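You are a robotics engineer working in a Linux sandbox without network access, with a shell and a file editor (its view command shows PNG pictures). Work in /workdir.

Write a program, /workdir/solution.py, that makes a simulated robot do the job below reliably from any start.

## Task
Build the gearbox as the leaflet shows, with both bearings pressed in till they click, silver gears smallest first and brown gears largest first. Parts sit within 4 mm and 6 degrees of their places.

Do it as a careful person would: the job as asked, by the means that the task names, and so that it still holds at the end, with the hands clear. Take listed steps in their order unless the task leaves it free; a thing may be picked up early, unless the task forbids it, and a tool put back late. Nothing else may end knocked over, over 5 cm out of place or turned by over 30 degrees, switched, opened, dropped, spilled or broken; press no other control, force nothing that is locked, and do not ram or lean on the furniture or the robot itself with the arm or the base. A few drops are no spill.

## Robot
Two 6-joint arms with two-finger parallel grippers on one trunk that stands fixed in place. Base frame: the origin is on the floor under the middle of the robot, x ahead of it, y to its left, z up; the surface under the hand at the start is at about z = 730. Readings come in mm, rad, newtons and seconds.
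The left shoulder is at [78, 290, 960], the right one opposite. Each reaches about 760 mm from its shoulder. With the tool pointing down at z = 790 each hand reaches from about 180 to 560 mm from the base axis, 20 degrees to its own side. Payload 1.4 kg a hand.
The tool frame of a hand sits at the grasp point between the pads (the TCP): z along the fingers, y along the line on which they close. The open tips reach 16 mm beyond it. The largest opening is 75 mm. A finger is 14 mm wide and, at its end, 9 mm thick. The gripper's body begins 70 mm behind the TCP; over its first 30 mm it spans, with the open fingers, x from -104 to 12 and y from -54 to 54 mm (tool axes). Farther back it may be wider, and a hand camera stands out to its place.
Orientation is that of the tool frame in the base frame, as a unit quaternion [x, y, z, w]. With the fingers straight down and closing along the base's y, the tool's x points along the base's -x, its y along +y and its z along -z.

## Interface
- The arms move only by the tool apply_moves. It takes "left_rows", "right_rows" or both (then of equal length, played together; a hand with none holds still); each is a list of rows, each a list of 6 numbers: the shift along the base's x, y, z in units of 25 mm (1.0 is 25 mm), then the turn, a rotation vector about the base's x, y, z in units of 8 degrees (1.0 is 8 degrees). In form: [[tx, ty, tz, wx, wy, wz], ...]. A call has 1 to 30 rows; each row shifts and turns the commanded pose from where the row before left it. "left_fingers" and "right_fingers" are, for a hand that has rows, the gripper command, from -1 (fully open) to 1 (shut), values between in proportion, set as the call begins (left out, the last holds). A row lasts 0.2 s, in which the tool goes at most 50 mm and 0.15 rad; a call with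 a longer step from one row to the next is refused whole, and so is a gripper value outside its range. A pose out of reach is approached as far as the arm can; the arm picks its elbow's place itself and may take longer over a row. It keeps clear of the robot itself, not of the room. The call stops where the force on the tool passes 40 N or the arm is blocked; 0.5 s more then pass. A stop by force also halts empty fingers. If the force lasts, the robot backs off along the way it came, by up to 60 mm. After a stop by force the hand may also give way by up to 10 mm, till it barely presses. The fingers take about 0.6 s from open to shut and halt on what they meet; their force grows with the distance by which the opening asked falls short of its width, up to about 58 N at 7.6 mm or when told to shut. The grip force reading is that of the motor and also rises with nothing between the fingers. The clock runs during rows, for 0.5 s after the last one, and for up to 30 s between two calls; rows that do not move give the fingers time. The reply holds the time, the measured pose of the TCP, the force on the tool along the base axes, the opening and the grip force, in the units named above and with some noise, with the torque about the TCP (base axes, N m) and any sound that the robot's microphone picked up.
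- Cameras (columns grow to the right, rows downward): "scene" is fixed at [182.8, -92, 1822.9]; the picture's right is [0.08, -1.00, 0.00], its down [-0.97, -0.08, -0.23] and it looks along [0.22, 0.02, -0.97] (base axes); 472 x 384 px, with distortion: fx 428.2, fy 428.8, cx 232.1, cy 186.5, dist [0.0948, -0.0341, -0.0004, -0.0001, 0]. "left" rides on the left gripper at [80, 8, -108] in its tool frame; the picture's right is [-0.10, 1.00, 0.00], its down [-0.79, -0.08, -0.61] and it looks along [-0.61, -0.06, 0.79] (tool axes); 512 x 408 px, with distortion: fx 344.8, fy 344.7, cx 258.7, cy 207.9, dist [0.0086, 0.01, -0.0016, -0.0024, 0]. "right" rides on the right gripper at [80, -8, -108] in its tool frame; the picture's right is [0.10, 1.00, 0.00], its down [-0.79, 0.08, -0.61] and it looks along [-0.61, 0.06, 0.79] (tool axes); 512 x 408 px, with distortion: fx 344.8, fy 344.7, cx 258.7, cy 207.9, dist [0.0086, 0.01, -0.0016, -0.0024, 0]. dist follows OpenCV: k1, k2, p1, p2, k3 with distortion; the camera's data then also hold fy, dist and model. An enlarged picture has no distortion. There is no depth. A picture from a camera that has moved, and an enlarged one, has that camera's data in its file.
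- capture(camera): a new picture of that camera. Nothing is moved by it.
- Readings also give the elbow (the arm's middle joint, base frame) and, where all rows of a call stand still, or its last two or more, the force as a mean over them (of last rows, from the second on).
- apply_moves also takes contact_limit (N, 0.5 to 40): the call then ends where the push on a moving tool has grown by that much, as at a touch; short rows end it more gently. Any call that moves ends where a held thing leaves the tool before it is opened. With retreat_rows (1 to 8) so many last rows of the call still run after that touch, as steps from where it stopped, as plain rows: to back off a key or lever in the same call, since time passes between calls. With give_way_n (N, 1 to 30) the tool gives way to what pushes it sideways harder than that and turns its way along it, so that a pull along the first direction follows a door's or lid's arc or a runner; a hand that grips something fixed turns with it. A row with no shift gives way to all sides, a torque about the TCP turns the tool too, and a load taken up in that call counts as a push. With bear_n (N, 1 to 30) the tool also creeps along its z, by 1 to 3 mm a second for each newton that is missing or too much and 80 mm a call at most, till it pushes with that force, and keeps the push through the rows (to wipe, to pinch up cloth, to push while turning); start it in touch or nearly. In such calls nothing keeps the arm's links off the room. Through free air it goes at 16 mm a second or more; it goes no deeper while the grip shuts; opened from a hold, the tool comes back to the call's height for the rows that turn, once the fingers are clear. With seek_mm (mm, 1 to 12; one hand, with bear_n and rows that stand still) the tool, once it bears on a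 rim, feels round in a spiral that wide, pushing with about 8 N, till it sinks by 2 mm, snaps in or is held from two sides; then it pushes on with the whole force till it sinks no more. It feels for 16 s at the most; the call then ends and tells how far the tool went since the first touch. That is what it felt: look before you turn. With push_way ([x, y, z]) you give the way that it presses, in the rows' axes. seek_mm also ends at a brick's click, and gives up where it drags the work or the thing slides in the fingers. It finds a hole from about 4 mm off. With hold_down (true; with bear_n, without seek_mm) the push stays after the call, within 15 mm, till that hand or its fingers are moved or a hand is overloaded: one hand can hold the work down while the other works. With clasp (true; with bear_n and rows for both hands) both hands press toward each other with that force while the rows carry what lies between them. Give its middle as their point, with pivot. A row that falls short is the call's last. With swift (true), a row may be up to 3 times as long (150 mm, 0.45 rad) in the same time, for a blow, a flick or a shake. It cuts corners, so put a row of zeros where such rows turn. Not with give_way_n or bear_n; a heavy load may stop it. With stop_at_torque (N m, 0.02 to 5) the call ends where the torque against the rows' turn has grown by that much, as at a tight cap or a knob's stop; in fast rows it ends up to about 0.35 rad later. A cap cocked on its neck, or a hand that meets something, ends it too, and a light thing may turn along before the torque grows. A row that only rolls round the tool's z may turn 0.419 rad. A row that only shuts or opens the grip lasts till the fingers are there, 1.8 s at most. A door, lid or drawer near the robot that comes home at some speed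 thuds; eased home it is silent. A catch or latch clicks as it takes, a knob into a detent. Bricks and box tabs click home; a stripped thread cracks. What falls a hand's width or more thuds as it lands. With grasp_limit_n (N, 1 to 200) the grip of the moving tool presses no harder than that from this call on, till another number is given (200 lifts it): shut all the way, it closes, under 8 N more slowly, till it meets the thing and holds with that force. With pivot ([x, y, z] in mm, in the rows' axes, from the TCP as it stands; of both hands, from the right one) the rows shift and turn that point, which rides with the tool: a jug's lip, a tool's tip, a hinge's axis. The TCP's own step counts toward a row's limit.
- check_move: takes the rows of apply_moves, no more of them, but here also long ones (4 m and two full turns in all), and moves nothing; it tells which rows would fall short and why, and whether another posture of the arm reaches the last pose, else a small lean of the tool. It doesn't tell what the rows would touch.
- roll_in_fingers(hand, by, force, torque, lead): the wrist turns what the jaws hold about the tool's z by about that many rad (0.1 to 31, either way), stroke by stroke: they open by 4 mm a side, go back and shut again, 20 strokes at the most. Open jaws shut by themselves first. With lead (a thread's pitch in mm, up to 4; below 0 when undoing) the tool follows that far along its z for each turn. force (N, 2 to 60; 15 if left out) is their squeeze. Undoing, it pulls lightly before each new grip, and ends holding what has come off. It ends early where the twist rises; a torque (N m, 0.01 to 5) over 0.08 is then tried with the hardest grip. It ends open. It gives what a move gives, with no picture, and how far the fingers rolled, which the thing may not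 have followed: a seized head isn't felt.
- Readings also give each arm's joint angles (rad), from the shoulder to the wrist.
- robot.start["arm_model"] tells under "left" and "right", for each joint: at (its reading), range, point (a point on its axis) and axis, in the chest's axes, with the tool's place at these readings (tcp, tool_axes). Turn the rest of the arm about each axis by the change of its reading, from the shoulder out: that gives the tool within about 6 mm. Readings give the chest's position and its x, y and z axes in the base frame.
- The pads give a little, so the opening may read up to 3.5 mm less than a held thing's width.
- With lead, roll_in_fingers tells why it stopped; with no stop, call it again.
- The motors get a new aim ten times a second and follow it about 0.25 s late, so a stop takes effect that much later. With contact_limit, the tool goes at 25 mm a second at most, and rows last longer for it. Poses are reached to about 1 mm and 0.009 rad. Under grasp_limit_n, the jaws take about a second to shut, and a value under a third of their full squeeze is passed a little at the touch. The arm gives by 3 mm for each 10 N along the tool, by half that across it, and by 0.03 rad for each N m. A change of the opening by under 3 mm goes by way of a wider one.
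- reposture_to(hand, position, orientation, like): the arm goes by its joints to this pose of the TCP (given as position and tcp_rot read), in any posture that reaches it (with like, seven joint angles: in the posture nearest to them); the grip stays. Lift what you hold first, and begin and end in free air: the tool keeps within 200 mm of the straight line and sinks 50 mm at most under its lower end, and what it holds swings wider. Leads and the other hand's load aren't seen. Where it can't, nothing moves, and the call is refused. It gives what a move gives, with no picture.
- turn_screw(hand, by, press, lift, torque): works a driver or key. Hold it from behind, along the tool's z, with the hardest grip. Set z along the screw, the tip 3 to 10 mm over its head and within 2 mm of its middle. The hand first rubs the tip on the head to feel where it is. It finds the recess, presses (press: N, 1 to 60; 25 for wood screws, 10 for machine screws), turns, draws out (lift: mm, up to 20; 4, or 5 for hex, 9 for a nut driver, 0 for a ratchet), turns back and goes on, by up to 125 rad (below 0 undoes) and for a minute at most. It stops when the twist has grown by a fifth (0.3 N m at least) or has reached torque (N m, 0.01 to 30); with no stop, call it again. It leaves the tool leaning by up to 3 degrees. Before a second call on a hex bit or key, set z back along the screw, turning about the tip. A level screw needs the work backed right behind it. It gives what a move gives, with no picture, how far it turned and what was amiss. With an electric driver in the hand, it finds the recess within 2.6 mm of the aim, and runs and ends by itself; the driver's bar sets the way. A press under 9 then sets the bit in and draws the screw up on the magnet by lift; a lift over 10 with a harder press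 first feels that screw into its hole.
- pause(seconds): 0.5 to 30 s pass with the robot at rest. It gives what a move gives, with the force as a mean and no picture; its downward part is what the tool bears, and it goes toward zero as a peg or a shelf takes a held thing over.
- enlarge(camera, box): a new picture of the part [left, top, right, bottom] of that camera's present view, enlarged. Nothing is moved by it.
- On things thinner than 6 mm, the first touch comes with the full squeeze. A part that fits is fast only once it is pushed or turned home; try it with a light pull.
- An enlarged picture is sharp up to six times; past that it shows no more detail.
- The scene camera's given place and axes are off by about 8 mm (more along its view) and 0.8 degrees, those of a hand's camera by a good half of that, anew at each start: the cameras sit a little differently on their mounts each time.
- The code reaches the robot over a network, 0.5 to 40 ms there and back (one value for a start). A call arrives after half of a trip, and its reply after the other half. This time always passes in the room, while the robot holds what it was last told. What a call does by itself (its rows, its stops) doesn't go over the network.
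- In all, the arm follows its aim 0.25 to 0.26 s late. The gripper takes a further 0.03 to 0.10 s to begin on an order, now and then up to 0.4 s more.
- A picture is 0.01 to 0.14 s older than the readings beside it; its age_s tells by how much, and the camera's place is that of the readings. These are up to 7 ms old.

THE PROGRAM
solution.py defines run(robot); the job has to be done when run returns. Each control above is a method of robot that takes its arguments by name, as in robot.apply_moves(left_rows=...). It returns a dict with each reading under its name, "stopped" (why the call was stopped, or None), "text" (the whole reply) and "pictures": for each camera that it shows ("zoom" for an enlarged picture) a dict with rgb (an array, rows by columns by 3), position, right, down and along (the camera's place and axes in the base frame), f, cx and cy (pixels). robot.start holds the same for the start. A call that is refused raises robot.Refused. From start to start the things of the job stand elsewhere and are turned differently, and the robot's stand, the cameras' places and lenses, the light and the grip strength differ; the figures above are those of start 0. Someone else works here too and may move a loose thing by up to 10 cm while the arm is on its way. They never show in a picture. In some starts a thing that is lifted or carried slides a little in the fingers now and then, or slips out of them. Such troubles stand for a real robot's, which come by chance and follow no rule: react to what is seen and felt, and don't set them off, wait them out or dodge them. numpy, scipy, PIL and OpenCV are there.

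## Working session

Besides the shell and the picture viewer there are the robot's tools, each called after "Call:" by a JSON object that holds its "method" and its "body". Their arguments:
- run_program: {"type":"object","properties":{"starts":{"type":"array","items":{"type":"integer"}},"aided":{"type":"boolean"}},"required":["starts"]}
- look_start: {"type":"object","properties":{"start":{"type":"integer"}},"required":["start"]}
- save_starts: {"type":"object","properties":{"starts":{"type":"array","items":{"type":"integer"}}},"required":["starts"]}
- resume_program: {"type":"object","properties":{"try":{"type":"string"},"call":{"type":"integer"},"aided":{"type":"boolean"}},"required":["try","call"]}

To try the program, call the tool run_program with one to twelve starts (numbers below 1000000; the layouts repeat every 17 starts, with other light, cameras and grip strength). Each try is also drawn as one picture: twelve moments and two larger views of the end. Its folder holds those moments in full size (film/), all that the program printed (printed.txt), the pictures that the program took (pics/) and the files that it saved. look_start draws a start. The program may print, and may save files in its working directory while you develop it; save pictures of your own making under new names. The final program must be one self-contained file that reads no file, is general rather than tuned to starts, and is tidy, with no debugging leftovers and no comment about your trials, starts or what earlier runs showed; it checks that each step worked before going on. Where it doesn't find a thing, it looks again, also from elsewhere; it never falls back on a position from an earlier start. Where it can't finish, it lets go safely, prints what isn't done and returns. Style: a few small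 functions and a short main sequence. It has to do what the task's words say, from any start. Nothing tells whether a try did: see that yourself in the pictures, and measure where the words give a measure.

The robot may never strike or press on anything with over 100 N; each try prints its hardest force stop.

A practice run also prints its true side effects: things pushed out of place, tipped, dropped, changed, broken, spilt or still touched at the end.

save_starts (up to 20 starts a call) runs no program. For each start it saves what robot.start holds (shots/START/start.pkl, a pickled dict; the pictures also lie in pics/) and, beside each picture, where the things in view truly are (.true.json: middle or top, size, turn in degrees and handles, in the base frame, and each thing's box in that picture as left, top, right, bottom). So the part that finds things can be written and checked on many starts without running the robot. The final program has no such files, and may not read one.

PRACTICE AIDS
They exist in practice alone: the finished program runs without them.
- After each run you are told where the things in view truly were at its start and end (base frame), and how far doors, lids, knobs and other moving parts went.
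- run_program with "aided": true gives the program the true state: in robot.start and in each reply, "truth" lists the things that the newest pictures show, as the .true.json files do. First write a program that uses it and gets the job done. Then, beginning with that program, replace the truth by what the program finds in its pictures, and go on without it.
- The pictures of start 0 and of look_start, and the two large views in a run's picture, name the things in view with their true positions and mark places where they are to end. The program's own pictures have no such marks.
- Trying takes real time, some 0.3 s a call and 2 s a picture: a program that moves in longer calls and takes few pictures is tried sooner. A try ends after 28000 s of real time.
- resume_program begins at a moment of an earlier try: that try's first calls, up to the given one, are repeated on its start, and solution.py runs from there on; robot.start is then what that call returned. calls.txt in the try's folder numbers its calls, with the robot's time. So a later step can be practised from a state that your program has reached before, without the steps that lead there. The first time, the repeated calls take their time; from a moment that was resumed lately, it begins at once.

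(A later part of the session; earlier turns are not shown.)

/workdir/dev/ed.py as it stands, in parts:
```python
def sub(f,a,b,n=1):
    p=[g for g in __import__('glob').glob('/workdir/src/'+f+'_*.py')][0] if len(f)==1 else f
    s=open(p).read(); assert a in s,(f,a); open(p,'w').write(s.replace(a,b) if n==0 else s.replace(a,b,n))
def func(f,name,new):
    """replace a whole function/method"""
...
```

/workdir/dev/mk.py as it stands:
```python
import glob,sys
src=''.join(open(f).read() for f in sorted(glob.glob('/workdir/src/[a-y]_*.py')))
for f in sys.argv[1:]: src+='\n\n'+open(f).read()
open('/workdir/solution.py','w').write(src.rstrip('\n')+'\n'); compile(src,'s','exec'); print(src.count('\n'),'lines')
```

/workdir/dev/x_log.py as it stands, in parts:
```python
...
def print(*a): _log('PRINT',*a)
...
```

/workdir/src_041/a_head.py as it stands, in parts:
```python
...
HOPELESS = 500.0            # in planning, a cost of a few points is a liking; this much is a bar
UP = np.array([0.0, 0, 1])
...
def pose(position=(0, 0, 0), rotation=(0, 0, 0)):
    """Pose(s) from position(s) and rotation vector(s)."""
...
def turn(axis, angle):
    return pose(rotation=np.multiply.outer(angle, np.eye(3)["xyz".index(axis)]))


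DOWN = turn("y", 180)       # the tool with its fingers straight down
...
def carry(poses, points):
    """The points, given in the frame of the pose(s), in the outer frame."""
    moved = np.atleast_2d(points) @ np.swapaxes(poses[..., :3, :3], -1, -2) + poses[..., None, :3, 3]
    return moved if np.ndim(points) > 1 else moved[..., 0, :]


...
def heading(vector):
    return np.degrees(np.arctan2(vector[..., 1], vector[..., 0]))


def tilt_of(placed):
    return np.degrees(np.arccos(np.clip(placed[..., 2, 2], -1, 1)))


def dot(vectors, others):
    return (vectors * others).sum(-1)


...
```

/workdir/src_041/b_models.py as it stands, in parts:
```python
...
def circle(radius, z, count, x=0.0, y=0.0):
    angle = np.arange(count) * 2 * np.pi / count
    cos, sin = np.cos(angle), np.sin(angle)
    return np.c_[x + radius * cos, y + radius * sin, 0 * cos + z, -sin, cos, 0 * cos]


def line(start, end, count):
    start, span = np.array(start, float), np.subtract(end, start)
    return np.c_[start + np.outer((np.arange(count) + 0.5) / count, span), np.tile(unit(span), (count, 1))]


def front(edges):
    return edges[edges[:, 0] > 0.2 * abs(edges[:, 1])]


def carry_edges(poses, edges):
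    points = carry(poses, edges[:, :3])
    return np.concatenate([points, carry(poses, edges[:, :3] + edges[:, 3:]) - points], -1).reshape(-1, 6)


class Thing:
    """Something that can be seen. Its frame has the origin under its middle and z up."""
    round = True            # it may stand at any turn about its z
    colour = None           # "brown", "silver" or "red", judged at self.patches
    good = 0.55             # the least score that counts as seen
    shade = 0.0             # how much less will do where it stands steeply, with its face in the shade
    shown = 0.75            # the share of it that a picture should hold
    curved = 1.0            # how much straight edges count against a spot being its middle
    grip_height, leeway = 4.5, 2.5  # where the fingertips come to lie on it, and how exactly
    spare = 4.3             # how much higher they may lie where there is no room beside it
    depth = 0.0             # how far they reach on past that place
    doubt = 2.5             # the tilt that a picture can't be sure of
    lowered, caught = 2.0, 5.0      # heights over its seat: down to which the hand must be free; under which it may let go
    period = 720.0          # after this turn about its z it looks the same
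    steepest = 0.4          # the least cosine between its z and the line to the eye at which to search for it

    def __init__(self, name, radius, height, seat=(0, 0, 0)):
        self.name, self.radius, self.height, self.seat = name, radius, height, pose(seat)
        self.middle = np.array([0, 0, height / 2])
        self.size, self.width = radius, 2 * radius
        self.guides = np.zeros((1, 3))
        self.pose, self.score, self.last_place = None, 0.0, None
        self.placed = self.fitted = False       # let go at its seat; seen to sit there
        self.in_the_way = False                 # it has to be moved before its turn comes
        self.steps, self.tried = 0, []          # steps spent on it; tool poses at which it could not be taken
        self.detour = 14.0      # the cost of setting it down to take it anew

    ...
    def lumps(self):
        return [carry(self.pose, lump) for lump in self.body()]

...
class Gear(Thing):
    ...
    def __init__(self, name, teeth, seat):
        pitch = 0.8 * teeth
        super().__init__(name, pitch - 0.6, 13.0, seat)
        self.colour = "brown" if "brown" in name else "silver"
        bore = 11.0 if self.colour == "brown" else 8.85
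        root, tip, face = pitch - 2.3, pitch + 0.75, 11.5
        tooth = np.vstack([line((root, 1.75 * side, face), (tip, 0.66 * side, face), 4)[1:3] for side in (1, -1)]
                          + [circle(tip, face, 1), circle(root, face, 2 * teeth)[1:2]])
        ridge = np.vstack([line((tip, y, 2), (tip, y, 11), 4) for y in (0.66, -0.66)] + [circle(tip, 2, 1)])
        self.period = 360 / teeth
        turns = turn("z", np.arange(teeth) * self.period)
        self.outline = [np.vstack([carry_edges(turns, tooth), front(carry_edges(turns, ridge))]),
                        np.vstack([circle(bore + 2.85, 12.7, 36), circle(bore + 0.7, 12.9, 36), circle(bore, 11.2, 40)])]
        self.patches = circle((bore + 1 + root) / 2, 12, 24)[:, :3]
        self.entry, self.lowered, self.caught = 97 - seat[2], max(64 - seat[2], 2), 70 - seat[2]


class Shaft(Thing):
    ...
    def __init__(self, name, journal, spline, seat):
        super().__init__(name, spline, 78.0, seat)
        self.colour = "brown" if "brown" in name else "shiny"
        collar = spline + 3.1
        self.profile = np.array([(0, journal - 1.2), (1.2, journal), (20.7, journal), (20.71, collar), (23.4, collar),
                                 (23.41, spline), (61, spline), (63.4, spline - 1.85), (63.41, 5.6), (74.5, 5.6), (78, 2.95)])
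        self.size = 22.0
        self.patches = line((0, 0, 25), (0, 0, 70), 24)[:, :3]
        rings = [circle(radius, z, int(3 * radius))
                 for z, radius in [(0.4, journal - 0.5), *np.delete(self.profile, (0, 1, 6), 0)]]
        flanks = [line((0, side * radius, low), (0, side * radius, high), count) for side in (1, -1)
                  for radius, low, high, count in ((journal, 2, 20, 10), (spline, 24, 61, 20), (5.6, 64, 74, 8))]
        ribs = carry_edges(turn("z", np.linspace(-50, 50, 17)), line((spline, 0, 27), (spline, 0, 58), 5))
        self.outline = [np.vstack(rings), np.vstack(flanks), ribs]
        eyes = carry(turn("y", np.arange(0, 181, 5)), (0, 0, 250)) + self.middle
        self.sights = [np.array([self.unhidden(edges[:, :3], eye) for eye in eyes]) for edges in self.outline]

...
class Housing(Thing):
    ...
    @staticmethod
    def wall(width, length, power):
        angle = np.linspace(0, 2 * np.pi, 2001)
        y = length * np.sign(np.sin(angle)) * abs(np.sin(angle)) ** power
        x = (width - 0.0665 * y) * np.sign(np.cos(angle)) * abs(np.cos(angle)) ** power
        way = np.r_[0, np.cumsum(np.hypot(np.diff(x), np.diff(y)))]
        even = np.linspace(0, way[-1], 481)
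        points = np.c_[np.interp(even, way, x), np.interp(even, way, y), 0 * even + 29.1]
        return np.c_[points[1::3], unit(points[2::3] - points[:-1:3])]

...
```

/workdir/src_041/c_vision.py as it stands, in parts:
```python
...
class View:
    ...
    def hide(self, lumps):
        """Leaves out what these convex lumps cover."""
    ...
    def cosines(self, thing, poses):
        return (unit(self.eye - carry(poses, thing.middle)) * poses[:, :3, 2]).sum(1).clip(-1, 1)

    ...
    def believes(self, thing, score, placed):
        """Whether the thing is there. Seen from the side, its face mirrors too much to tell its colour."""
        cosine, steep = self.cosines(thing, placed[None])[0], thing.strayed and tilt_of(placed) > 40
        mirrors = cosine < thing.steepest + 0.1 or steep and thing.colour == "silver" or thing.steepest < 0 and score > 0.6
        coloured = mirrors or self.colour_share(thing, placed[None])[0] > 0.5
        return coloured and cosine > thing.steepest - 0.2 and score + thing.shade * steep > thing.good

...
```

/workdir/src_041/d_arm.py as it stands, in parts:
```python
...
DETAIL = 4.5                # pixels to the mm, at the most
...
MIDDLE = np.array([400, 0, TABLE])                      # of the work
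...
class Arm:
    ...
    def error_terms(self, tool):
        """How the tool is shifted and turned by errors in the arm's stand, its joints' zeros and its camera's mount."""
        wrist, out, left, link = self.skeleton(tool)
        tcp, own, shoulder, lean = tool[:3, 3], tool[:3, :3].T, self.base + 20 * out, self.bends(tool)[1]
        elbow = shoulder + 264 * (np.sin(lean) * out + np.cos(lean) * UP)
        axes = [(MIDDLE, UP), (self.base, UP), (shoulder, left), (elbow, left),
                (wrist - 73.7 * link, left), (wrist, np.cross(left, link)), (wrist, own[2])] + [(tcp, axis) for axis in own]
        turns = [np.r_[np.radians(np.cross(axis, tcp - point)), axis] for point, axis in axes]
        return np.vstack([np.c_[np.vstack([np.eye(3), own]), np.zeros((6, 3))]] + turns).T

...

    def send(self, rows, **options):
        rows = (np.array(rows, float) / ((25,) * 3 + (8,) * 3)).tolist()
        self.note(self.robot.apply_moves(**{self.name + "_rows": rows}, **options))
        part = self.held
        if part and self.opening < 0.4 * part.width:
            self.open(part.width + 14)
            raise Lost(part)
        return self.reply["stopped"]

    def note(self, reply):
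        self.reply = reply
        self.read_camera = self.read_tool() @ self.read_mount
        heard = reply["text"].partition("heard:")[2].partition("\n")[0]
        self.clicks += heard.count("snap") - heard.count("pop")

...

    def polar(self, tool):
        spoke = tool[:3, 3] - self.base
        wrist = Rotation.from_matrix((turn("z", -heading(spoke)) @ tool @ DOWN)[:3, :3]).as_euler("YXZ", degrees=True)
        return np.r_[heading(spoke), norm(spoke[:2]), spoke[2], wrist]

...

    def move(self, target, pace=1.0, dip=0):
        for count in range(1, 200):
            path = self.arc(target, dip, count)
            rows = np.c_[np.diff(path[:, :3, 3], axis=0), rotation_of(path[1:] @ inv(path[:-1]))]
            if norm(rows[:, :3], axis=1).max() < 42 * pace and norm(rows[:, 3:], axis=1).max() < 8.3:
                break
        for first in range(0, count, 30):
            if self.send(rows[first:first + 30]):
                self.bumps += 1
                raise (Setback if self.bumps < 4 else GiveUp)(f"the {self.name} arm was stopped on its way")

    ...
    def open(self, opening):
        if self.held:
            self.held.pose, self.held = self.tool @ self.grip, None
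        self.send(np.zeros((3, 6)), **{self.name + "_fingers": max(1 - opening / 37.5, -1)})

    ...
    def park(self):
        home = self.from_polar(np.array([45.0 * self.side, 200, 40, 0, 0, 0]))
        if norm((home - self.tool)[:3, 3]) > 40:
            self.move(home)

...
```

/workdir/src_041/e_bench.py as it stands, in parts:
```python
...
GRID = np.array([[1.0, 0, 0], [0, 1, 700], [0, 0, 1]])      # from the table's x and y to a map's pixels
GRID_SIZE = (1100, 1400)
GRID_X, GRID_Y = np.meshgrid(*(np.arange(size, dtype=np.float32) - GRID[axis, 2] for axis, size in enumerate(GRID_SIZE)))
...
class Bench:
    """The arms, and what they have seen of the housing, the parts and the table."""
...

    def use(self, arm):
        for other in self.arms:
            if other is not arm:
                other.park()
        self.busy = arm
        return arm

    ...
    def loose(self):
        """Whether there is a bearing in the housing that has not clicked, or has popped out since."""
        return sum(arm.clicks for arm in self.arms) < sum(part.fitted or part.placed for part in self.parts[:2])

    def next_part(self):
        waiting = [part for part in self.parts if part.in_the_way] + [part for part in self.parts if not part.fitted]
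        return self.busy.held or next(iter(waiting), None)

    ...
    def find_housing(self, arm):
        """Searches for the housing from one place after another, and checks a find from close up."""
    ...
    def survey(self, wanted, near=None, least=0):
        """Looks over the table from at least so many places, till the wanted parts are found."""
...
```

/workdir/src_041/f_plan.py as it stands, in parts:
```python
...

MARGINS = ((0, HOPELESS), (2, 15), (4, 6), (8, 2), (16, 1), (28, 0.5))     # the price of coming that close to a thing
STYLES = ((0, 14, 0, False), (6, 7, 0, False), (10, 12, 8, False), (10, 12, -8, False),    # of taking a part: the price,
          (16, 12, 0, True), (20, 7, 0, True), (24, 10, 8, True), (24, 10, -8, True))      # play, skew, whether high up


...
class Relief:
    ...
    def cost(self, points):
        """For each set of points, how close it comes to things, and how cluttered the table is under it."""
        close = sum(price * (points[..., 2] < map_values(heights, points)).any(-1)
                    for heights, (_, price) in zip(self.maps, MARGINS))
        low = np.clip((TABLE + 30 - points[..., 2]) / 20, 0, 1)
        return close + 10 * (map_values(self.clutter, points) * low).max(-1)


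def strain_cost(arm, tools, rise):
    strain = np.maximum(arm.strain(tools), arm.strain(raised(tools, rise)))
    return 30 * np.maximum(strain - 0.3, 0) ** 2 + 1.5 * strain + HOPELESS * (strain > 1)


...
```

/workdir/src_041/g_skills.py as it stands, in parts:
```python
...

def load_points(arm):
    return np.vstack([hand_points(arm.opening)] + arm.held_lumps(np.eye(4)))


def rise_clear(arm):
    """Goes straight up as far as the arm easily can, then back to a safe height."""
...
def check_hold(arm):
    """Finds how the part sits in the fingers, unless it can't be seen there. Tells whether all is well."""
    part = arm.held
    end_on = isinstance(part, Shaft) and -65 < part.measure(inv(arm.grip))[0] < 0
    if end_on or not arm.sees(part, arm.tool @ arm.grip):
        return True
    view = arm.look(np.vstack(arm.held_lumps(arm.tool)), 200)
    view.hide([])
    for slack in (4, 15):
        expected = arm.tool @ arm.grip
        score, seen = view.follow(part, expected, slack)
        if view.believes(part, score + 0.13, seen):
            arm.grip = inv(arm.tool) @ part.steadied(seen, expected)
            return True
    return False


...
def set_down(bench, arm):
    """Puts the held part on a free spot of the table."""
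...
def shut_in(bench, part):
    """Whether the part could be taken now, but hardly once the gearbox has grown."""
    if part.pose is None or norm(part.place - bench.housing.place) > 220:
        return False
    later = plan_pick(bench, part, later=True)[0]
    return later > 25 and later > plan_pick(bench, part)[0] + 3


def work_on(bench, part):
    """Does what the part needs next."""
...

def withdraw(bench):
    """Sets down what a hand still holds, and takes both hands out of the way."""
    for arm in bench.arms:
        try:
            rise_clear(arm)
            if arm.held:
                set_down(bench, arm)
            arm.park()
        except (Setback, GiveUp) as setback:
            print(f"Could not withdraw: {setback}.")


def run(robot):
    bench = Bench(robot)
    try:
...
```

```bash
cd /workdir/dev; grep -E "==|plan|PRINT|hold " ../runs/041_start79/log.txt | cut -c1-170 | sed -n 1,140p
```

```text
  60.1 == survey
 220.9  plan large brown gear cost 36.8 left slant 51 off 4 pitch 51 head -28 skew 0 play 14 at [675.  -43.6 742.5]
 220.9  plan large brown gear cost 37.2 left slant 51 off 4 pitch 51 head -38 skew 0 play 14 at [675.  -43.6 742.5]
 220.9  plan small silver gear cost 18.3 right slant 15 off 3 pitch 18 head -11 skew 0 play 14 at [ 387.  -133.9  736.2]
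 220.9  plan medium silver gear cost 12.0 right slant 5 off 1 pitch 5 head -79 skew 0 play 14 at [ 449.8 -295.9  737.1]
 220.9 == pick small bearing calls 140
 220.9  plan small bearing cost 40.8 right slant 25 off 3 pitch 26 head 33 skew 8 play 12 at [558.7 -64.  742. ]
 242.0  plan small bearing cost 39.8 right slant 25 off 3 pitch 26 head 43 skew 8 play 12 at [557.  -63.9 741.9]
 275.9 == deliver right small bearing calls 162
 275.9  hold small bearing [ 2.6 -0.  15. ] slant 25.7 side 6.5 w 27.2
 275.9 == set_down right calls 163
 308.5 == pick small bearing calls 178
 308.5  plan small bearing cost 1.4 right slant 0 off 0 pitch 0 head -105 skew 0 play 14 at [ 534.8 -429.1  733. ]
 314.3  plan small bearing cost 2.2 right slant 0 off 0 pitch 0 head -100 skew 0 play 14 at [ 533.7 -428.8  732.5]
 348.2 == deliver right small bearing calls 197
 348.2  hold small bearing [-1.   0.2 15.5] slant 0.0 side -0.0 w 26.5
 348.2 == place right small bearing calls 198
 362.1  hold small bearing [-1.2  0.1 16.9] slant 0.0 side -0.0 w 26.5
 389.7 == make_fast small bearing calls 214
 389.7 == inspect small bearing calls 214
 389.7 == press right small bearing calls 216
 409.6 == inspect small bearing calls 227
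 409.6 == pick large bearing calls 229
 409.6  plan large bearing cost 15.0 left slant 35 off 2 pitch 35 head -4 skew 0 play 14 at [636.8 186.3 731.3]
 420.8  plan large bearing cost 10.6 left slant 35 off 2 pitch 35 head -13 skew 0 play 14 at [634.6 184.4 728.7]
 449.3 == deliver left large bearing calls 252
 449.3  hold large bearing [ 2.2 -0.2 16. ] slant 35.5 side -0.0 w 38.4
 449.3 == place left large bearing calls 253
 465.3  hold large bearing [ 2.8 -0.  14.6] slant 35.5 side -0.0 w 38.4
 490.3  hold large bearing [ 3.1 -0.1 14.1] slant 35.5 side -0.0 w 38.4
 525.8 == make_fast large bearing calls 284
 525.8 == inspect large bearing calls 284
 525.8 == press left large bearing calls 286
 544.5 == inspect large bearing calls 297
 544.5 == pick silver shaft calls 299
 544.5  plan silver shaft cost 2.5 left slant 25 off 0 pitch 25 head -46 skew 0 play 14 at [482.   22.5 775.7]
 550.7  plan silver shaft cost 2.6 left slant 25 off 0 pitch 25 head -32 skew 0 play 14 at [481.4  19.4 775.1]
 573.1 == deliver left silver shaft calls 317
 573.1  hold silver shaft [ 1.  -0.1 11.3] slant 25.1 side -0.1 w 15.2
 573.1 == place left silver shaft calls 318
 583.9  hold silver shaft [ 1.  -0.1 11.3] slant 25.1 side -0.1 w 15.2
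 596.6 == make_fast silver shaft calls 334
 596.6 == inspect silver shaft calls 334
 596.6 == pick brown shaft calls 336
 596.6  plan brown shaft cost 43.7 left slant -100 off 0 pitch 12 head -101 skew 0 play 14 at [403.4 200.8 741. ]
 603.6  plan brown shaft cost 38.3 left slant -100 off 0 pitch 7 head -98 skew 0 play 14 at [397.4 201.9 739.6]
 635.4 == deliver left brown shaft calls 355
 635.4  hold brown shaft [ 0.7 -0.  11.7] slant -99.8 side 0.0 w 19.4
 635.4 == set_down left calls 356
 671.2 == pick brown shaft calls 374
 671.2  plan brown shaft cost 36.6 left slant -55 off 0 pitch 39 head -3 skew 0 play 14 at [400.5 195.8 736.2]
 675.5  plan brown shaft cost 27.0 left slant -55 off 0 pitch 39 head -6 skew 0 play 14 at [404.2 189.  737.9]
 702.1 == deliver left brown shaft calls 391
 702.1  hold brown shaft [ 1.1 -0.   9.4] slant -54.3 side -0.0 w 19.4
 702.1 == set_down left calls 391
 740.8 == pick brown shaft calls 407
 740.8  plan brown shaft cost 9.0 left slant 30 off 0 pitch 29 head -26 skew 0 play 14 at [422.5 183.8 771.9]
 749.5  plan brown shaft cost 7.8 left slant 30 off 0 pitch 30 head -14 skew 0 play 14 at [424.1 190.6 766. ]
 772.5 == deliver left brown shaft calls 424
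 772.5  hold brown shaft [ 0.3 -0.1 12.7] slant 30.6 side 0.3 w 19.1
 772.5 == place left brown shaft calls 425
 786.0  hold brown shaft [ 0.3 -0.1 12.7] slant 30.6 side 0.3 w 19.1
 800.0 == make_fast brown shaft calls 443
 800.0 == inspect brown shaft calls 443
 800.0 == pick large brown gear calls 445
 800.0  plan large brown gear cost 34.4 left slant 51 off 4 pitch 51 head -28 skew 0 play 14 at [675.  -43.6 742.5]
 806.4  plan large brown gear cost 27.2 left slant 48 off 5 pitch 48 head -31 skew 0 play 14 at [673.8 -32.4 738.8]
 833.2 == deliver left large brown gear calls 463
 833.2  hold large brown gear [ 6.1  0.  14.2] slant 48.2 side -0.0 w 52.2
 833.2 == set_down left calls 463
 866.0 == pick large brown gear calls 479
 866.0  plan large brown gear cost 10.0 left slant 35 off 2 pitch 37 head -4 skew 0 play 14 at [428.2 196.5 734.8]
 872.3  plan large brown gear cost 11.0 left slant 35 off 2 pitch 35 head 4 skew 0 play 14 at [430.9 195.9 731.6]
 897.9 == deliver left large brown gear calls 496
 897.9  hold large brown gear [ 4.2  0.1 15.8] slant 34.8 side -0.0 w 51.9
 897.9 == place left large brown gear calls 497
 908.3  hold large brown gear [ 4.2  0.  15.9] slant 34.8 side -0.0 w 51.9
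 921.2 == make_fast large brown gear calls 513
 921.2 == inspect large brown gear calls 513
 936.1 PRINT Trying again: the large brown gear is not where it should be.
 942.1 == make_fast large brown gear calls 536
 942.1 == inspect large brown gear calls 536
 942.1 == pick small silver gear calls 538
 942.1  plan small silver gear cost 18.3 right slant 15 off 3 pitch 18 head -11 skew 0 play 14 at [ 387.  -133.9  736.2]
 956.6  plan small silver gear cost 12.6 right slant 30 off 3 pitch 30 head 3 skew 0 play 14 at [ 386.1 -135.9  737.4]
 987.5 == deliver right small silver gear calls 561
 987.5  hold small silver gear [ 3.3 -0.1 16.7] slant 29.8 side 0.0 w 29.4
 987.5 == place right small silver gear calls 562
 996.5  hold small silver gear [ 3.3 -0.1 16.7] slant 29.8 side 0.0 w 29.4
1007.6 == make_fast small silver gear calls 578
1007.6 == inspect small silver gear calls 578
1014.0 == pick medium brown gear calls 586
1014.0  plan medium brown gear cost 22.0 left slant 35 off 2 pitch 35 head 81 skew 0 play 14 at [491.5 250.  731.9]
1025.7  plan medium brown gear cost 15.8 left slant 40 off 2 pitch 40 head 78 skew 0 play 14 at [489.8 251.4 728.9]
1057.0 == deliver left medium brown gear calls 606
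1057.0  hold medium brown gear [ 3.   0.1 16.9] slant 39.8 side -0.0 w 45.4
1057.0 == place left medium brown gear calls 607
1070.4  hold medium brown gear [ 3.   0.  16.9] slant 39.8 side -0.0 w 45.4
1090.2 == make_fast medium brown gear calls 631
1090.2 == inspect medium brown gear calls 631
1093.8 == pick medium silver gear calls 638
1093.8  plan medium silver gear cost 12.0 right slant 5 off 1 pitch 5 head -79 skew 0 play 14 at [ 449.8 -295.9  737.1]
1105.9  plan medium silver gear cost 4.6 right slant 0 off 0 pitch 0 head -88 skew 0 play 14 at [ 455.8 -296.2  736.4]
1133.7 == deliver right medium silver gear calls 657
1133.7  hold medium silver gear [ 0.3  0.  15.8] slant 0.1 side 0.0 w 36.0
1133.7 == place right medium silver gear calls 658
1148.9  hold medium silver gear [ 0.3  0.  15.8] slant 0.1 side 0.0 w 36.0
1164.5 == make_fast medium silver gear calls 677
1164.5 == inspect medium silver gear calls 677
1164.5 == pick small brown gear calls 679
1164.5  plan small brown gear cost 545.5 right slant 51 off 4 pitch 51 head -9 skew 0 play 14 at [ 758.2 -403.4  736.7]
1173.1  plan small brown gear cost 551.8 right slant 51 off 4 pitch 51 head -9 skew 0 play 14 at [ 764.8 -400.6  738.4]
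1173.1 == draw_in small brown gear calls 683
1210.9 == pick small brown gear calls 701
1210.9  plan small brown gear cost 45.7 right slant 51 off 4 pitch 51 head -12 skew 0 play 14 at [ 748.1 -398.7  733.5]
1219.2  plan small brown gear cost 34.1 right slant 51 off 4 pitch 51 head -17 skew 0 play 14 at [ 732.9 -394.7  737.3]
1248.7 == deliver right small brown gear calls 718
1248.7  hold small brown gear [ 3.4 -0.  14.1] slant 50.5 side -0.0 w 37.6
1248.7 == set_down right calls 718
1281.8 == pick small brown gear calls 733
1281.8  plan small brown gear cost 8.5 right slant 5 off 1 pitch 6 head 5 skew 0 play 14 at [ 524.1 -295.9  734.7]
1287.8  plan small brown gear cost 5.4 right slant 5 off 1 pitch 5 head -59 skew 0 play 14 at [ 526.2 -294.9  735.9]
1319.6 == deliver right small brown gear calls 753
1319.6  hold small brown gear [ 2.4  0.  16.4] slant 5.3 side 0.0 w 37.5
1319.6 == place right small brown gear calls 754
1327.5  hold small brown gear [ 2.4  0.  16.4] slant 5.3 side 0.0 w 37.5
1360.5 == make_fast small brown gear calls 774
1360.5 == inspect small brown gear calls 774
1360.5 == press right brown shaft calls 776
1377.2 == inspect small brown gear calls 787
1377.2 == pick large silver gear calls 789
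1377.2  plan large silver gear cost 16.9 left slant 30 off 3 pitch 30 head -8 skew 0 play 14 at [630.   79.7 732. ]
1390.3  plan large silver gear cost 9.5 left slant 30 off 3 pitch 30 head -16 skew 0 play 14 at [629.2  78.3 734.9]
1414.9 == deliver left large silver gear calls 807
1414.9  hold large silver gear [ 4.4  0.1 16.7] slant 30.1 side -0.0 w 44.0
1414.9 == place left large silver gear calls 808
1427.2  hold large silver gear [ 4.4  0.1 16.7] slant 30.1 side -0.0 w 44.0
1443.1 == make_fast large silver gear calls 828
1443.1 == inspect large silver gear calls 828
1443.1 == pick bridge calls 830
```

```bash
cd /workdir/src; awk 'length>120{print FILENAME": "FNR": "length}' *.py | wc -l; awk 'length>120{print FILENAME":"FNR":"$0}' *.py; python3 -m pyflakes --version; python3 -m pycodestyle --version; cat ../dev/ed.py
```

```text
15
b_models.py:37:    lowered, caught = 2.0, 5.0      # heights over its seat: down to which the hand must be free; under which it may let go
b_models.py:162:        side = [line((0, y, 0.5), (0, y, 0.8 * height), 10) for y in (radius, -radius)] + [front(circle(radius, 0.5, 60))]
b_models.py:185:                        np.vstack([circle(bore + 2.85, 12.7, 36), circle(bore + 0.7, 12.9, 36), circle(bore, 11.2, 40)])]
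b_models.py:200:                                 (23.41, spline), (61, spline), (63.4, spline - 1.85), (63.41, 5.6), (74.5, 5.6), (78, 2.95)])
c_vision.py:170:        mirrors = cosine < thing.steepest + 0.1 or steep and thing.colour == "silver" or thing.steepest < 0 and score > 0.6
d_arm.py:24:    camera = [(x, y, z) for face in (((64, -102), (64, -142)), ((89, -102), (105, -122))) for y in (-26, 26) for x, z in face]
d_arm.py:89:                (wrist - 73.7 * link, left), (wrist, np.cross(left, link)), (wrist, own[2])] + [(tcp, axis) for axis in own]
d_arm.py:231:        tools[:, :3, 3] = point - dot(tools[:, :3, :3], (np.outer(distance + extra, sight) + self.mount[:3, 3])[:, None])
d_arm.py:251:            width = min(max(*np.ptp(pixels, axis=0) * (1, 1.25), width, 512 * self.f / DETAIL / local[:, 2].mean()), 510)
e_bench.py:5:GRID_X, GRID_Y = np.meshgrid(*(np.arange(size, dtype=np.float32) - GRID[axis, 2] for axis, size in enumerate(GRID_SIZE)))
e_bench.py:84:        view.hide(arm.lumps() + [np.maximum(lump, (-1e4, -1e4, level)) for lump in built if lump[:, 2].max() > level + 3])
e_bench.py:140:            if part not in parts or any(score < (part.good + 0.07 if part.strayed else rival.score) for rival in rivals):
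f_plan.py:6:STYLES = ((0, 14, 0, False), (6, 7, 0, False), (10, 12, 8, False), (10, 12, -8, False),    # of taking a part: the price,
f_plan.py:82:        cost[able] += sum(relief.cost(carry(tools[able], points[(points[:, 2] > -62) == fingers])) for fingers in (0, 1))
g_skills.py:83:    grips = np.array([turn("z", heading(out)) @ turn("y", -pitch) @ turn("z", 90 * side) @ DOWN @ pose((0, -39 * side, -16))
def sub(f,a,b,n=1):
    p=[g for g in __import__('glob').glob('/workdir/src/'+f+'_*.py')][0] if len(f)==1 else f
    s=open(p).read(); assert a in s,(f,a); open(p,'w').write(s.replace(a,b) if n==0 else s.replace(a,b,n))
def func(f,name,new):
    """replace a whole function/method"""
    import re
    p=[g for g in __import__('glob').glob('/workdir/src/'+f+'_*.py')][0]; s=open(p).read()
    m=re.search(r'^( *)def '+name+r'\(',s,re.M); ind=m[1]
    e=re.search(r'\n+(?= {0,%d}\S)'%len(ind),s[m.end():]); end=m.end()+e.start() if e else len(s.rstrip('\n'))
    if new.strip(): s=s[:m.start()]+new.strip('\n')+s[end:]
    else: s=s[:m.start()].rstrip('\n')+s[end:]
    open(p,'w').write(s)
python3.13: No module named pyflakes
python3.13: No module named pycodestyle
```

```bash
cd /workdir/dev; cat > unused.py <<'E'
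import ast,re,glob,collections
src=''.join(open(f).read() for f in sorted(glob.glob('/workdir/src/[a-y]_*.py')))
t=ast.parse(src)
loads=collections.Counter(); stores=set()
for n in ast.walk(t):
    if isinstance(n,ast.Name):
        (loads.update([n.id]) if isinstance(n.ctx,ast.Load) else stores.add(n.id))
    if isinstance(n,ast.Attribute):
        (loads.update([n.attr]) if isinstance(n.ctx,ast.Load) else stores.add(n.attr))
    if isinstance(n,(ast.FunctionDef,ast.ClassDef)): stores.add(n.name)
print('never loaded',[s for s in stores if not loads[s]])
for n in ast.walk(t):
    if isinstance(n,ast.FunctionDef):
        used={m.id for m in ast.walk(n) if isinstance(m,ast.Name) and isinstance(m.ctx,ast.Load)}
        for a in n.args.args:
            if a.arg not in used and a.arg!='self': print('unused arg',n.name,a.arg)
        for m in ast.walk(n):
            if isinstance(m,ast.Name) and isinstance(m.ctx,ast.Store) and m.id not in used and m.id!='_': print('unused var',n.name,m.id)
fs=[(n.end_lineno-n.lineno+1,n.name,bool(ast.get_docstring(n))) for n in ast.walk(t) if isinstance(n,ast.FunctionDef)]
print(len(fs),'functions; longest',sorted(fs,reverse=True)[:12])
print('no doc, >5 lines',[(l,n) for l,n,d in fs if not d and l>5])
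E
python3 unused.py
```

```text
never loaded ['run', '_']
unused arg lays slant
182 functions; longest [(25, 'scan', True), (24, 'reach_for', True), (22, 'snap', True), (21, 'draw_in', True), (21, 'candidates', True), (20, 'plan_spot', True), (19, 'place', True), (19, 'pick', True), (18, 'set_down', True), (17, 'plan_pick', True), (16, 'work_on', True), (16, 'press', True)]
no doc, >5 lines [(15, 'run'), (10, '__init__'), (8, '__init__'), (15, '__init__'), (16, '__init__'), (10, '__init__'), (14, '__init__'), (8, 'wall'), (9, 'body'), (12, '__init__'), (13, '__init__'), (8, 'send'), (10, 'move'), (6, 'use')]
```

```bash
cd /workdir/dev; cat > t1.py <<'E'
import sys; sys.path.insert(0,'/workdir/dev')
from ed import *
# ---- models
sub('b','''    round = True            # it may stand at any turn about its z
    colour = None           # "brown", "silver" or "red", judged at self.patches
    good = 0.55             # the least score that counts as seen
    shade = 0.0             # how much less will do where it stands steeply, with its face in the shade
    shown = 0.75            # the share of it that a picture should hold
    curved = 1.0            # how much straight edges count against a spot being its middle
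    grip_height, leeway = 4.5, 2.5  # where the fingertips come to lie on it, and how exactly
    spare = 4.3             # how much higher they may lie where there is no room beside it
    depth = 0.0             # how far they reach on past that place
    doubt = 2.5             # the tilt that a picture can't be sure of
    lowered, caught = 2.0, 5.0      # heights over its seat: down to which the hand must be free; under which it may let go
    period = 720.0          # after this turn about its z it looks the same
    steepest = 0.4          # the least cosine between its z and the line to the eye at which to search for it
''','''    round = True            # it may stand at any turn about its z
    period = 720.0          # after this turn about its z it looks the same
    colour = None           # "brown", "silver", "shiny" or "red", judged at self.patches
    good = 0.55             # the least score that counts as seen
    shade = 0.0             # how much less will do where it stands steeply, with its face in the shade
    shown = 0.75            # the share of it that a picture should hold
    curved = 1.0            # how much straight edges count against a spot being its middle
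    steepest = 0.4          # the least cosine between its z and the line to the eye at which to search for it
    doubt = 2.5             # the tilt that a picture can't be sure of
    grip_height = 4.5       # where the fingertips come to lie on it
    leeway = 2.5            # how exactly they must lie there
    spare = 4.3             # how much higher they may lie where there is no room beside it
    depth = 0.0             # how far they reach on past that place
    entry = 0.0             # the height over its seat at which it is lined up
    caught = 5.0            # the height over its seat under which it may be let go
    lowered = 2.0           # the height over its seat down to which the hand must be free
''')
sub('b','''        side = [line((0, y, 0.5), (0, y, 0.8 * height), 10) for y in (radius, -radius)] + [front(circle(radius, 0.5, 60))]
''','''        side = [line((0, y, 0.5), (0, y, 0.8 * height), 10) for y in (radius, -radius)]
        side.append(front(circle(radius, 0.5, 60)))
''')
sub('b','''        self.outline = [np.vstack([carry_edges(turns, tooth), front(carry_edges(turns, ridge))]),
                        np.vstack([circle(bore + 2.85, 12.7, 36), circle(bore + 0.7, 12.9, 36), circle(bore, 11.2, 40)])]
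''','''        hub = [circle(bore + 2.85, 12.7, 36), circle(bore + 0.7, 12.9, 36), circle(bore, 11.2, 40)]
        self.outline = [np.vstack([carry_edges(turns, tooth), front(carry_edges(turns, ridge))]), np.vstack(hub)]
''')
sub('b','''        self.profile = np.array([(0, journal - 1.2), (1.2, journal), (20.7, journal), (20.71, collar), (23.4, collar),
                                 (23.41, spline), (61, spline), (63.4, spline - 1.85), (63.41, 5.6), (74.5, 5.6), (78, 2.95)])
''','''        self.profile = np.array([(0, journal - 1.2), (1.2, journal), (20.7, journal), (20.71, collar),
                                 (23.4, collar), (23.41, spline), (61, spline), (63.4, spline - 1.85),
                                 (63.41, 5.6), (74.5, 5.6), (78, 2.95)])
''')
sub('b','''    def wall(width, length, power):
''','''    def wall(width, length, power):
        """Evenly spaced edges along the top of the egg-shaped wall."""
''')
# ---- vision
sub('c','''        cosine, steep = self.cosines(thing, placed[None])[0], thing.strayed and tilt_of(placed) > 40
        mirrors = cosine < thing.steepest + 0.1 or steep and thing.colour == "silver" or thing.steepest < 0 and score > 0.6
''','''        cosine, steep = self.cosines(thing, placed[None])[0], thing.strayed and tilt_of(placed) > 40
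        mirrors = (cosine < thing.steepest + 0.1 or steep and thing.colour == "silver"
                   or thing.steepest < 0 and score > 0.6)
''')
# ---- arm
sub('d','''    camera = [(x, y, z) for face in (((64, -102), (64, -142)), ((89, -102), (105, -122))) for y in (-26, 26) for x, z in face]
''','''    faces = ((64, -102), (64, -142)), ((89, -102), (105, -122))
    camera = [(x, y, z) for face in faces for y in (-26, 26) for x, z in face]
''')
sub('d','''        axes = [(MIDDLE, UP), (self.base, UP), (shoulder, left), (elbow, left),
                (wrist - 73.7 * link, left), (wrist, np.cross(left, link)), (wrist, own[2])] + [(tcp, axis) for axis in own]
''','''        axes = [(MIDDLE, UP), (self.base, UP), (shoulder, left), (elbow, left), (wrist - 73.7 * link, left),
                (wrist, np.cross(left, link)), (wrist, own[2])] + [(tcp, axis) for axis in own]
''')
sub('d','''        tools[:, :3, 3] = point - dot(tools[:, :3, :3], (np.outer(distance + extra, sight) + self.mount[:3, 3])[:, None])
''','''        ahead = np.outer(distance + extra, sight) + self.mount[:3, 3]
        tools[:, :3, 3] = point - dot(tools[:, :3, :3], ahead[:, None])
''')
sub('d','''            width = min(max(*np.ptp(pixels, axis=0) * (1, 1.25), width, 512 * self.f / DETAIL / local[:, 2].mean()), 510)
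''','''            finest = 512 * self.f / DETAIL / local[:, 2].mean()
            width = min(max(*np.ptp(pixels, axis=0) * (1, 1.25), width, finest), 510)
''')
sub('d','''    def send(self, rows, **options):
''','''    def send(self, rows, **options):
        """Plays rows given in mm and degrees, and notices a part that has slipped out. Tells what stopped them."""
''')
sub('d','''    def note(self, reply):
''','''    def note(self, reply):
        """Takes over the readings and the sounds of a reply."""
''')
sub('d','''    def polar(self, tool):
''','''    def polar(self, tool):
        """The tool's heading, distance and height from the arm's base, and three angles of its wrist."""
''')
sub('d','''    def move(self, target, pace=1.0, dip=0):
''','''    def move(self, target, pace=1.0, dip=0):
        """Goes along the arc to the target in as few rows as the pace allows."""
''')
# ---- bench
sub('e','''GRID_X, GRID_Y = np.meshgrid(*(np.arange(size, dtype=np.float32) - GRID[axis, 2] for axis, size in enumerate(GRID_SIZE)))
''','''GRID_X, GRID_Y = np.meshgrid(*(np.arange(GRID_SIZE[axis], dtype=np.float32) - GRID[axis, 2] for axis in (0, 1)))
''')
sub('e','''    def use(self, arm):
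''','''    def use(self, arm):
        """Makes room for this arm."""
''')
sub('e','''        view.hide(arm.lumps() + [np.maximum(lump, (-1e4, -1e4, level)) for lump in built if lump[:, 2].max() > level + 3])
''','''        above = [np.maximum(lump, (-1e4, -1e4, level)) for lump in built if lump[:, 2].max() > level + 3]
        view.hide(arm.lumps() + above)
''')
sub('e','''            if part not in parts or any(score < (part.good + 0.07 if part.strayed else rival.score) for rival in rivals):
''','''            beaten = any(score < (part.good + 0.07 if part.strayed else rival.score) for rival in rivals)
            if part not in parts or beaten:
''')
# ---- plan
sub('f','''MARGINS = ((0, HOPELESS), (2, 15), (4, 6), (8, 2), (16, 1), (28, 0.5))     # the price of coming that close to a thing
STYLES = ((0, 14, 0, False), (6, 7, 0, False), (10, 12, 8, False), (10, 12, -8, False),    # of taking a part: the price,
          (16, 12, 0, True), (20, 7, 0, True), (24, 10, 8, True), (24, 10, -8, True))      # play, skew, whether high up
''','''# Distances from a thing, each with the price of coming that close.
MARGINS = ((0, HOPELESS), (2, 15), (4, 6), (8, 2), (16, 1), (28, 0.5))
# Styles of taking a part: the price, the play of the open fingers, their skew, and whether they grip high up.
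STYLES = ((0, 14, 0, False), (6, 7, 0, False), (10, 12, 8, False), (10, 12, -8, False),
          (16, 12, 0, True), (20, 7, 0, True), (24, 10, 8, True), (24, 10, -8, True))
''')
sub('f','''        cost[able] += sum(relief.cost(carry(tools[able], points[(points[:, 2] > -62) == fingers])) for fingers in (0, 1))
''','''        on_fingers = points[:, 2] > -62
        cost[able] += sum(relief.cost(carry(tools[able], points[share])) for share in (~on_fingers, on_fingers))
''')
sub('f','''def strain_cost(arm, tools, rise):
''','''def strain_cost(arm, tools, rise):
    """How hard it is for the arm to reach the poses, and to rise from them by so much."""
''')
# ---- skills
sub('g','''    grips = np.array([turn("z", heading(out)) @ turn("y", -pitch) @ turn("z", 90 * side) @ DOWN @ pose((0, -39 * side, -16))
                      for pitch in range(30, 66, 2) for side in (1, -1)])
''','''    grips = np.array([turn("z", heading(out)) @ turn("y", -pitch) @ turn("z", 90 * side) @ DOWN
                      @ pose((0, -39 * side, -16)) for pitch in range(30, 66, 2) for side in (1, -1)])
''')
sub('g','''def load_points(arm):
''','''def load_points(arm):
    """Points on the hand and on what it holds, in the tool frame."""
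''')
sub('g','''    """Finds how the part sits in the fingers, unless it can't be seen there. Tells whether all is well."""
''','''    """Finds how the part sits in the fingers, unless it is out of view or a shaft that points away from the camera.
    Tells whether all is well."""
''')
func('g','withdraw','''
def withdraw(bench):
    """Sets down what a hand still holds, and takes both hands out of the way."""
    for arm in bench.arms:
        for _ in range(3):
            try:
                rise_clear(arm)
                if arm.held:
                    set_down(bench, arm)
                arm.park()
                break
            except (Setback, GiveUp, arm.robot.Refused) as setback:
                print(f"The {arm.name} hand is not yet out of the way, as {setback}.")
''')
func('g','run','''
def build(bench):
    """Finds the housing and the parts, notes which must be moved early, and fits one after the other."""
    for arm in bench.arms:
        bench.find_housing(arm)
    bench.survey(bench.parts, least=12)
    for part in bench.parts[3:]:
        part.in_the_way = shut_in(bench, part)
    while part := bench.next_part():
        work_on(bench, part)


def run(robot):
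    bench = Bench(robot)
    try:
        build(bench)
        print("The gearbox is built" + (", but a bearing would not click." if bench.loose() else "."))
    except (GiveUp, Setback, robot.Refused) as reason:
        missing = ", ".join(part.name for part in bench.parts if not part.fitted)
        print(f"Stopped, as {reason}. Not built in: {missing}.")
    finally:
        withdraw(bench)
''')
E
python3 t1.py; awk 'length>120{print FILENAME":"FNR":"$0}' ../src/*.py; tail -45 ../src/g_skills.py; python3 mk.py x_log.py
```

```text
        elif part.pose is None:
            bench.find_again(part)
        elif part.placed:
            make_fast(bench, part)
        else:
            pick(bench, part)
    except Setback as setback:
        recover(bench, part, setback)


def withdraw(bench):
    """Sets down what a hand still holds, and takes both hands out of the way."""
    for arm in bench.arms:
        for _ in range(3):
            try:
                rise_clear(arm)
                if arm.held:
                    set_down(bench, arm)
                arm.park()
                break
            except (Setback, GiveUp, arm.robot.Refused) as setback:
                print(f"The {arm.name} hand is not yet out of the way, as {setback}.")


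def build(bench):
    """Finds the housing and the parts, notes which must be moved early, and fits one after the other."""
    for arm in bench.arms:
        bench.find_housing(arm)
    bench.survey(bench.parts, least=12)
    for part in bench.parts[3:]:
        part.in_the_way = shut_in(bench, part)
    while part := bench.next_part():
        work_on(bench, part)


def run(robot):
    bench = Bench(robot)
    try:
        build(bench)
        print("The gearbox is built" + (", but a bearing would not click." if bench.loose() else "."))
    except (GiveUp, Setback, robot.Refused) as reason:
        missing = ", ".join(part.name for part in bench.parts if not part.fitted)
        print(f"Stopped, as {reason}. Not built in: {missing}.")
    finally:
        withdraw(bench)
1764 lines
```

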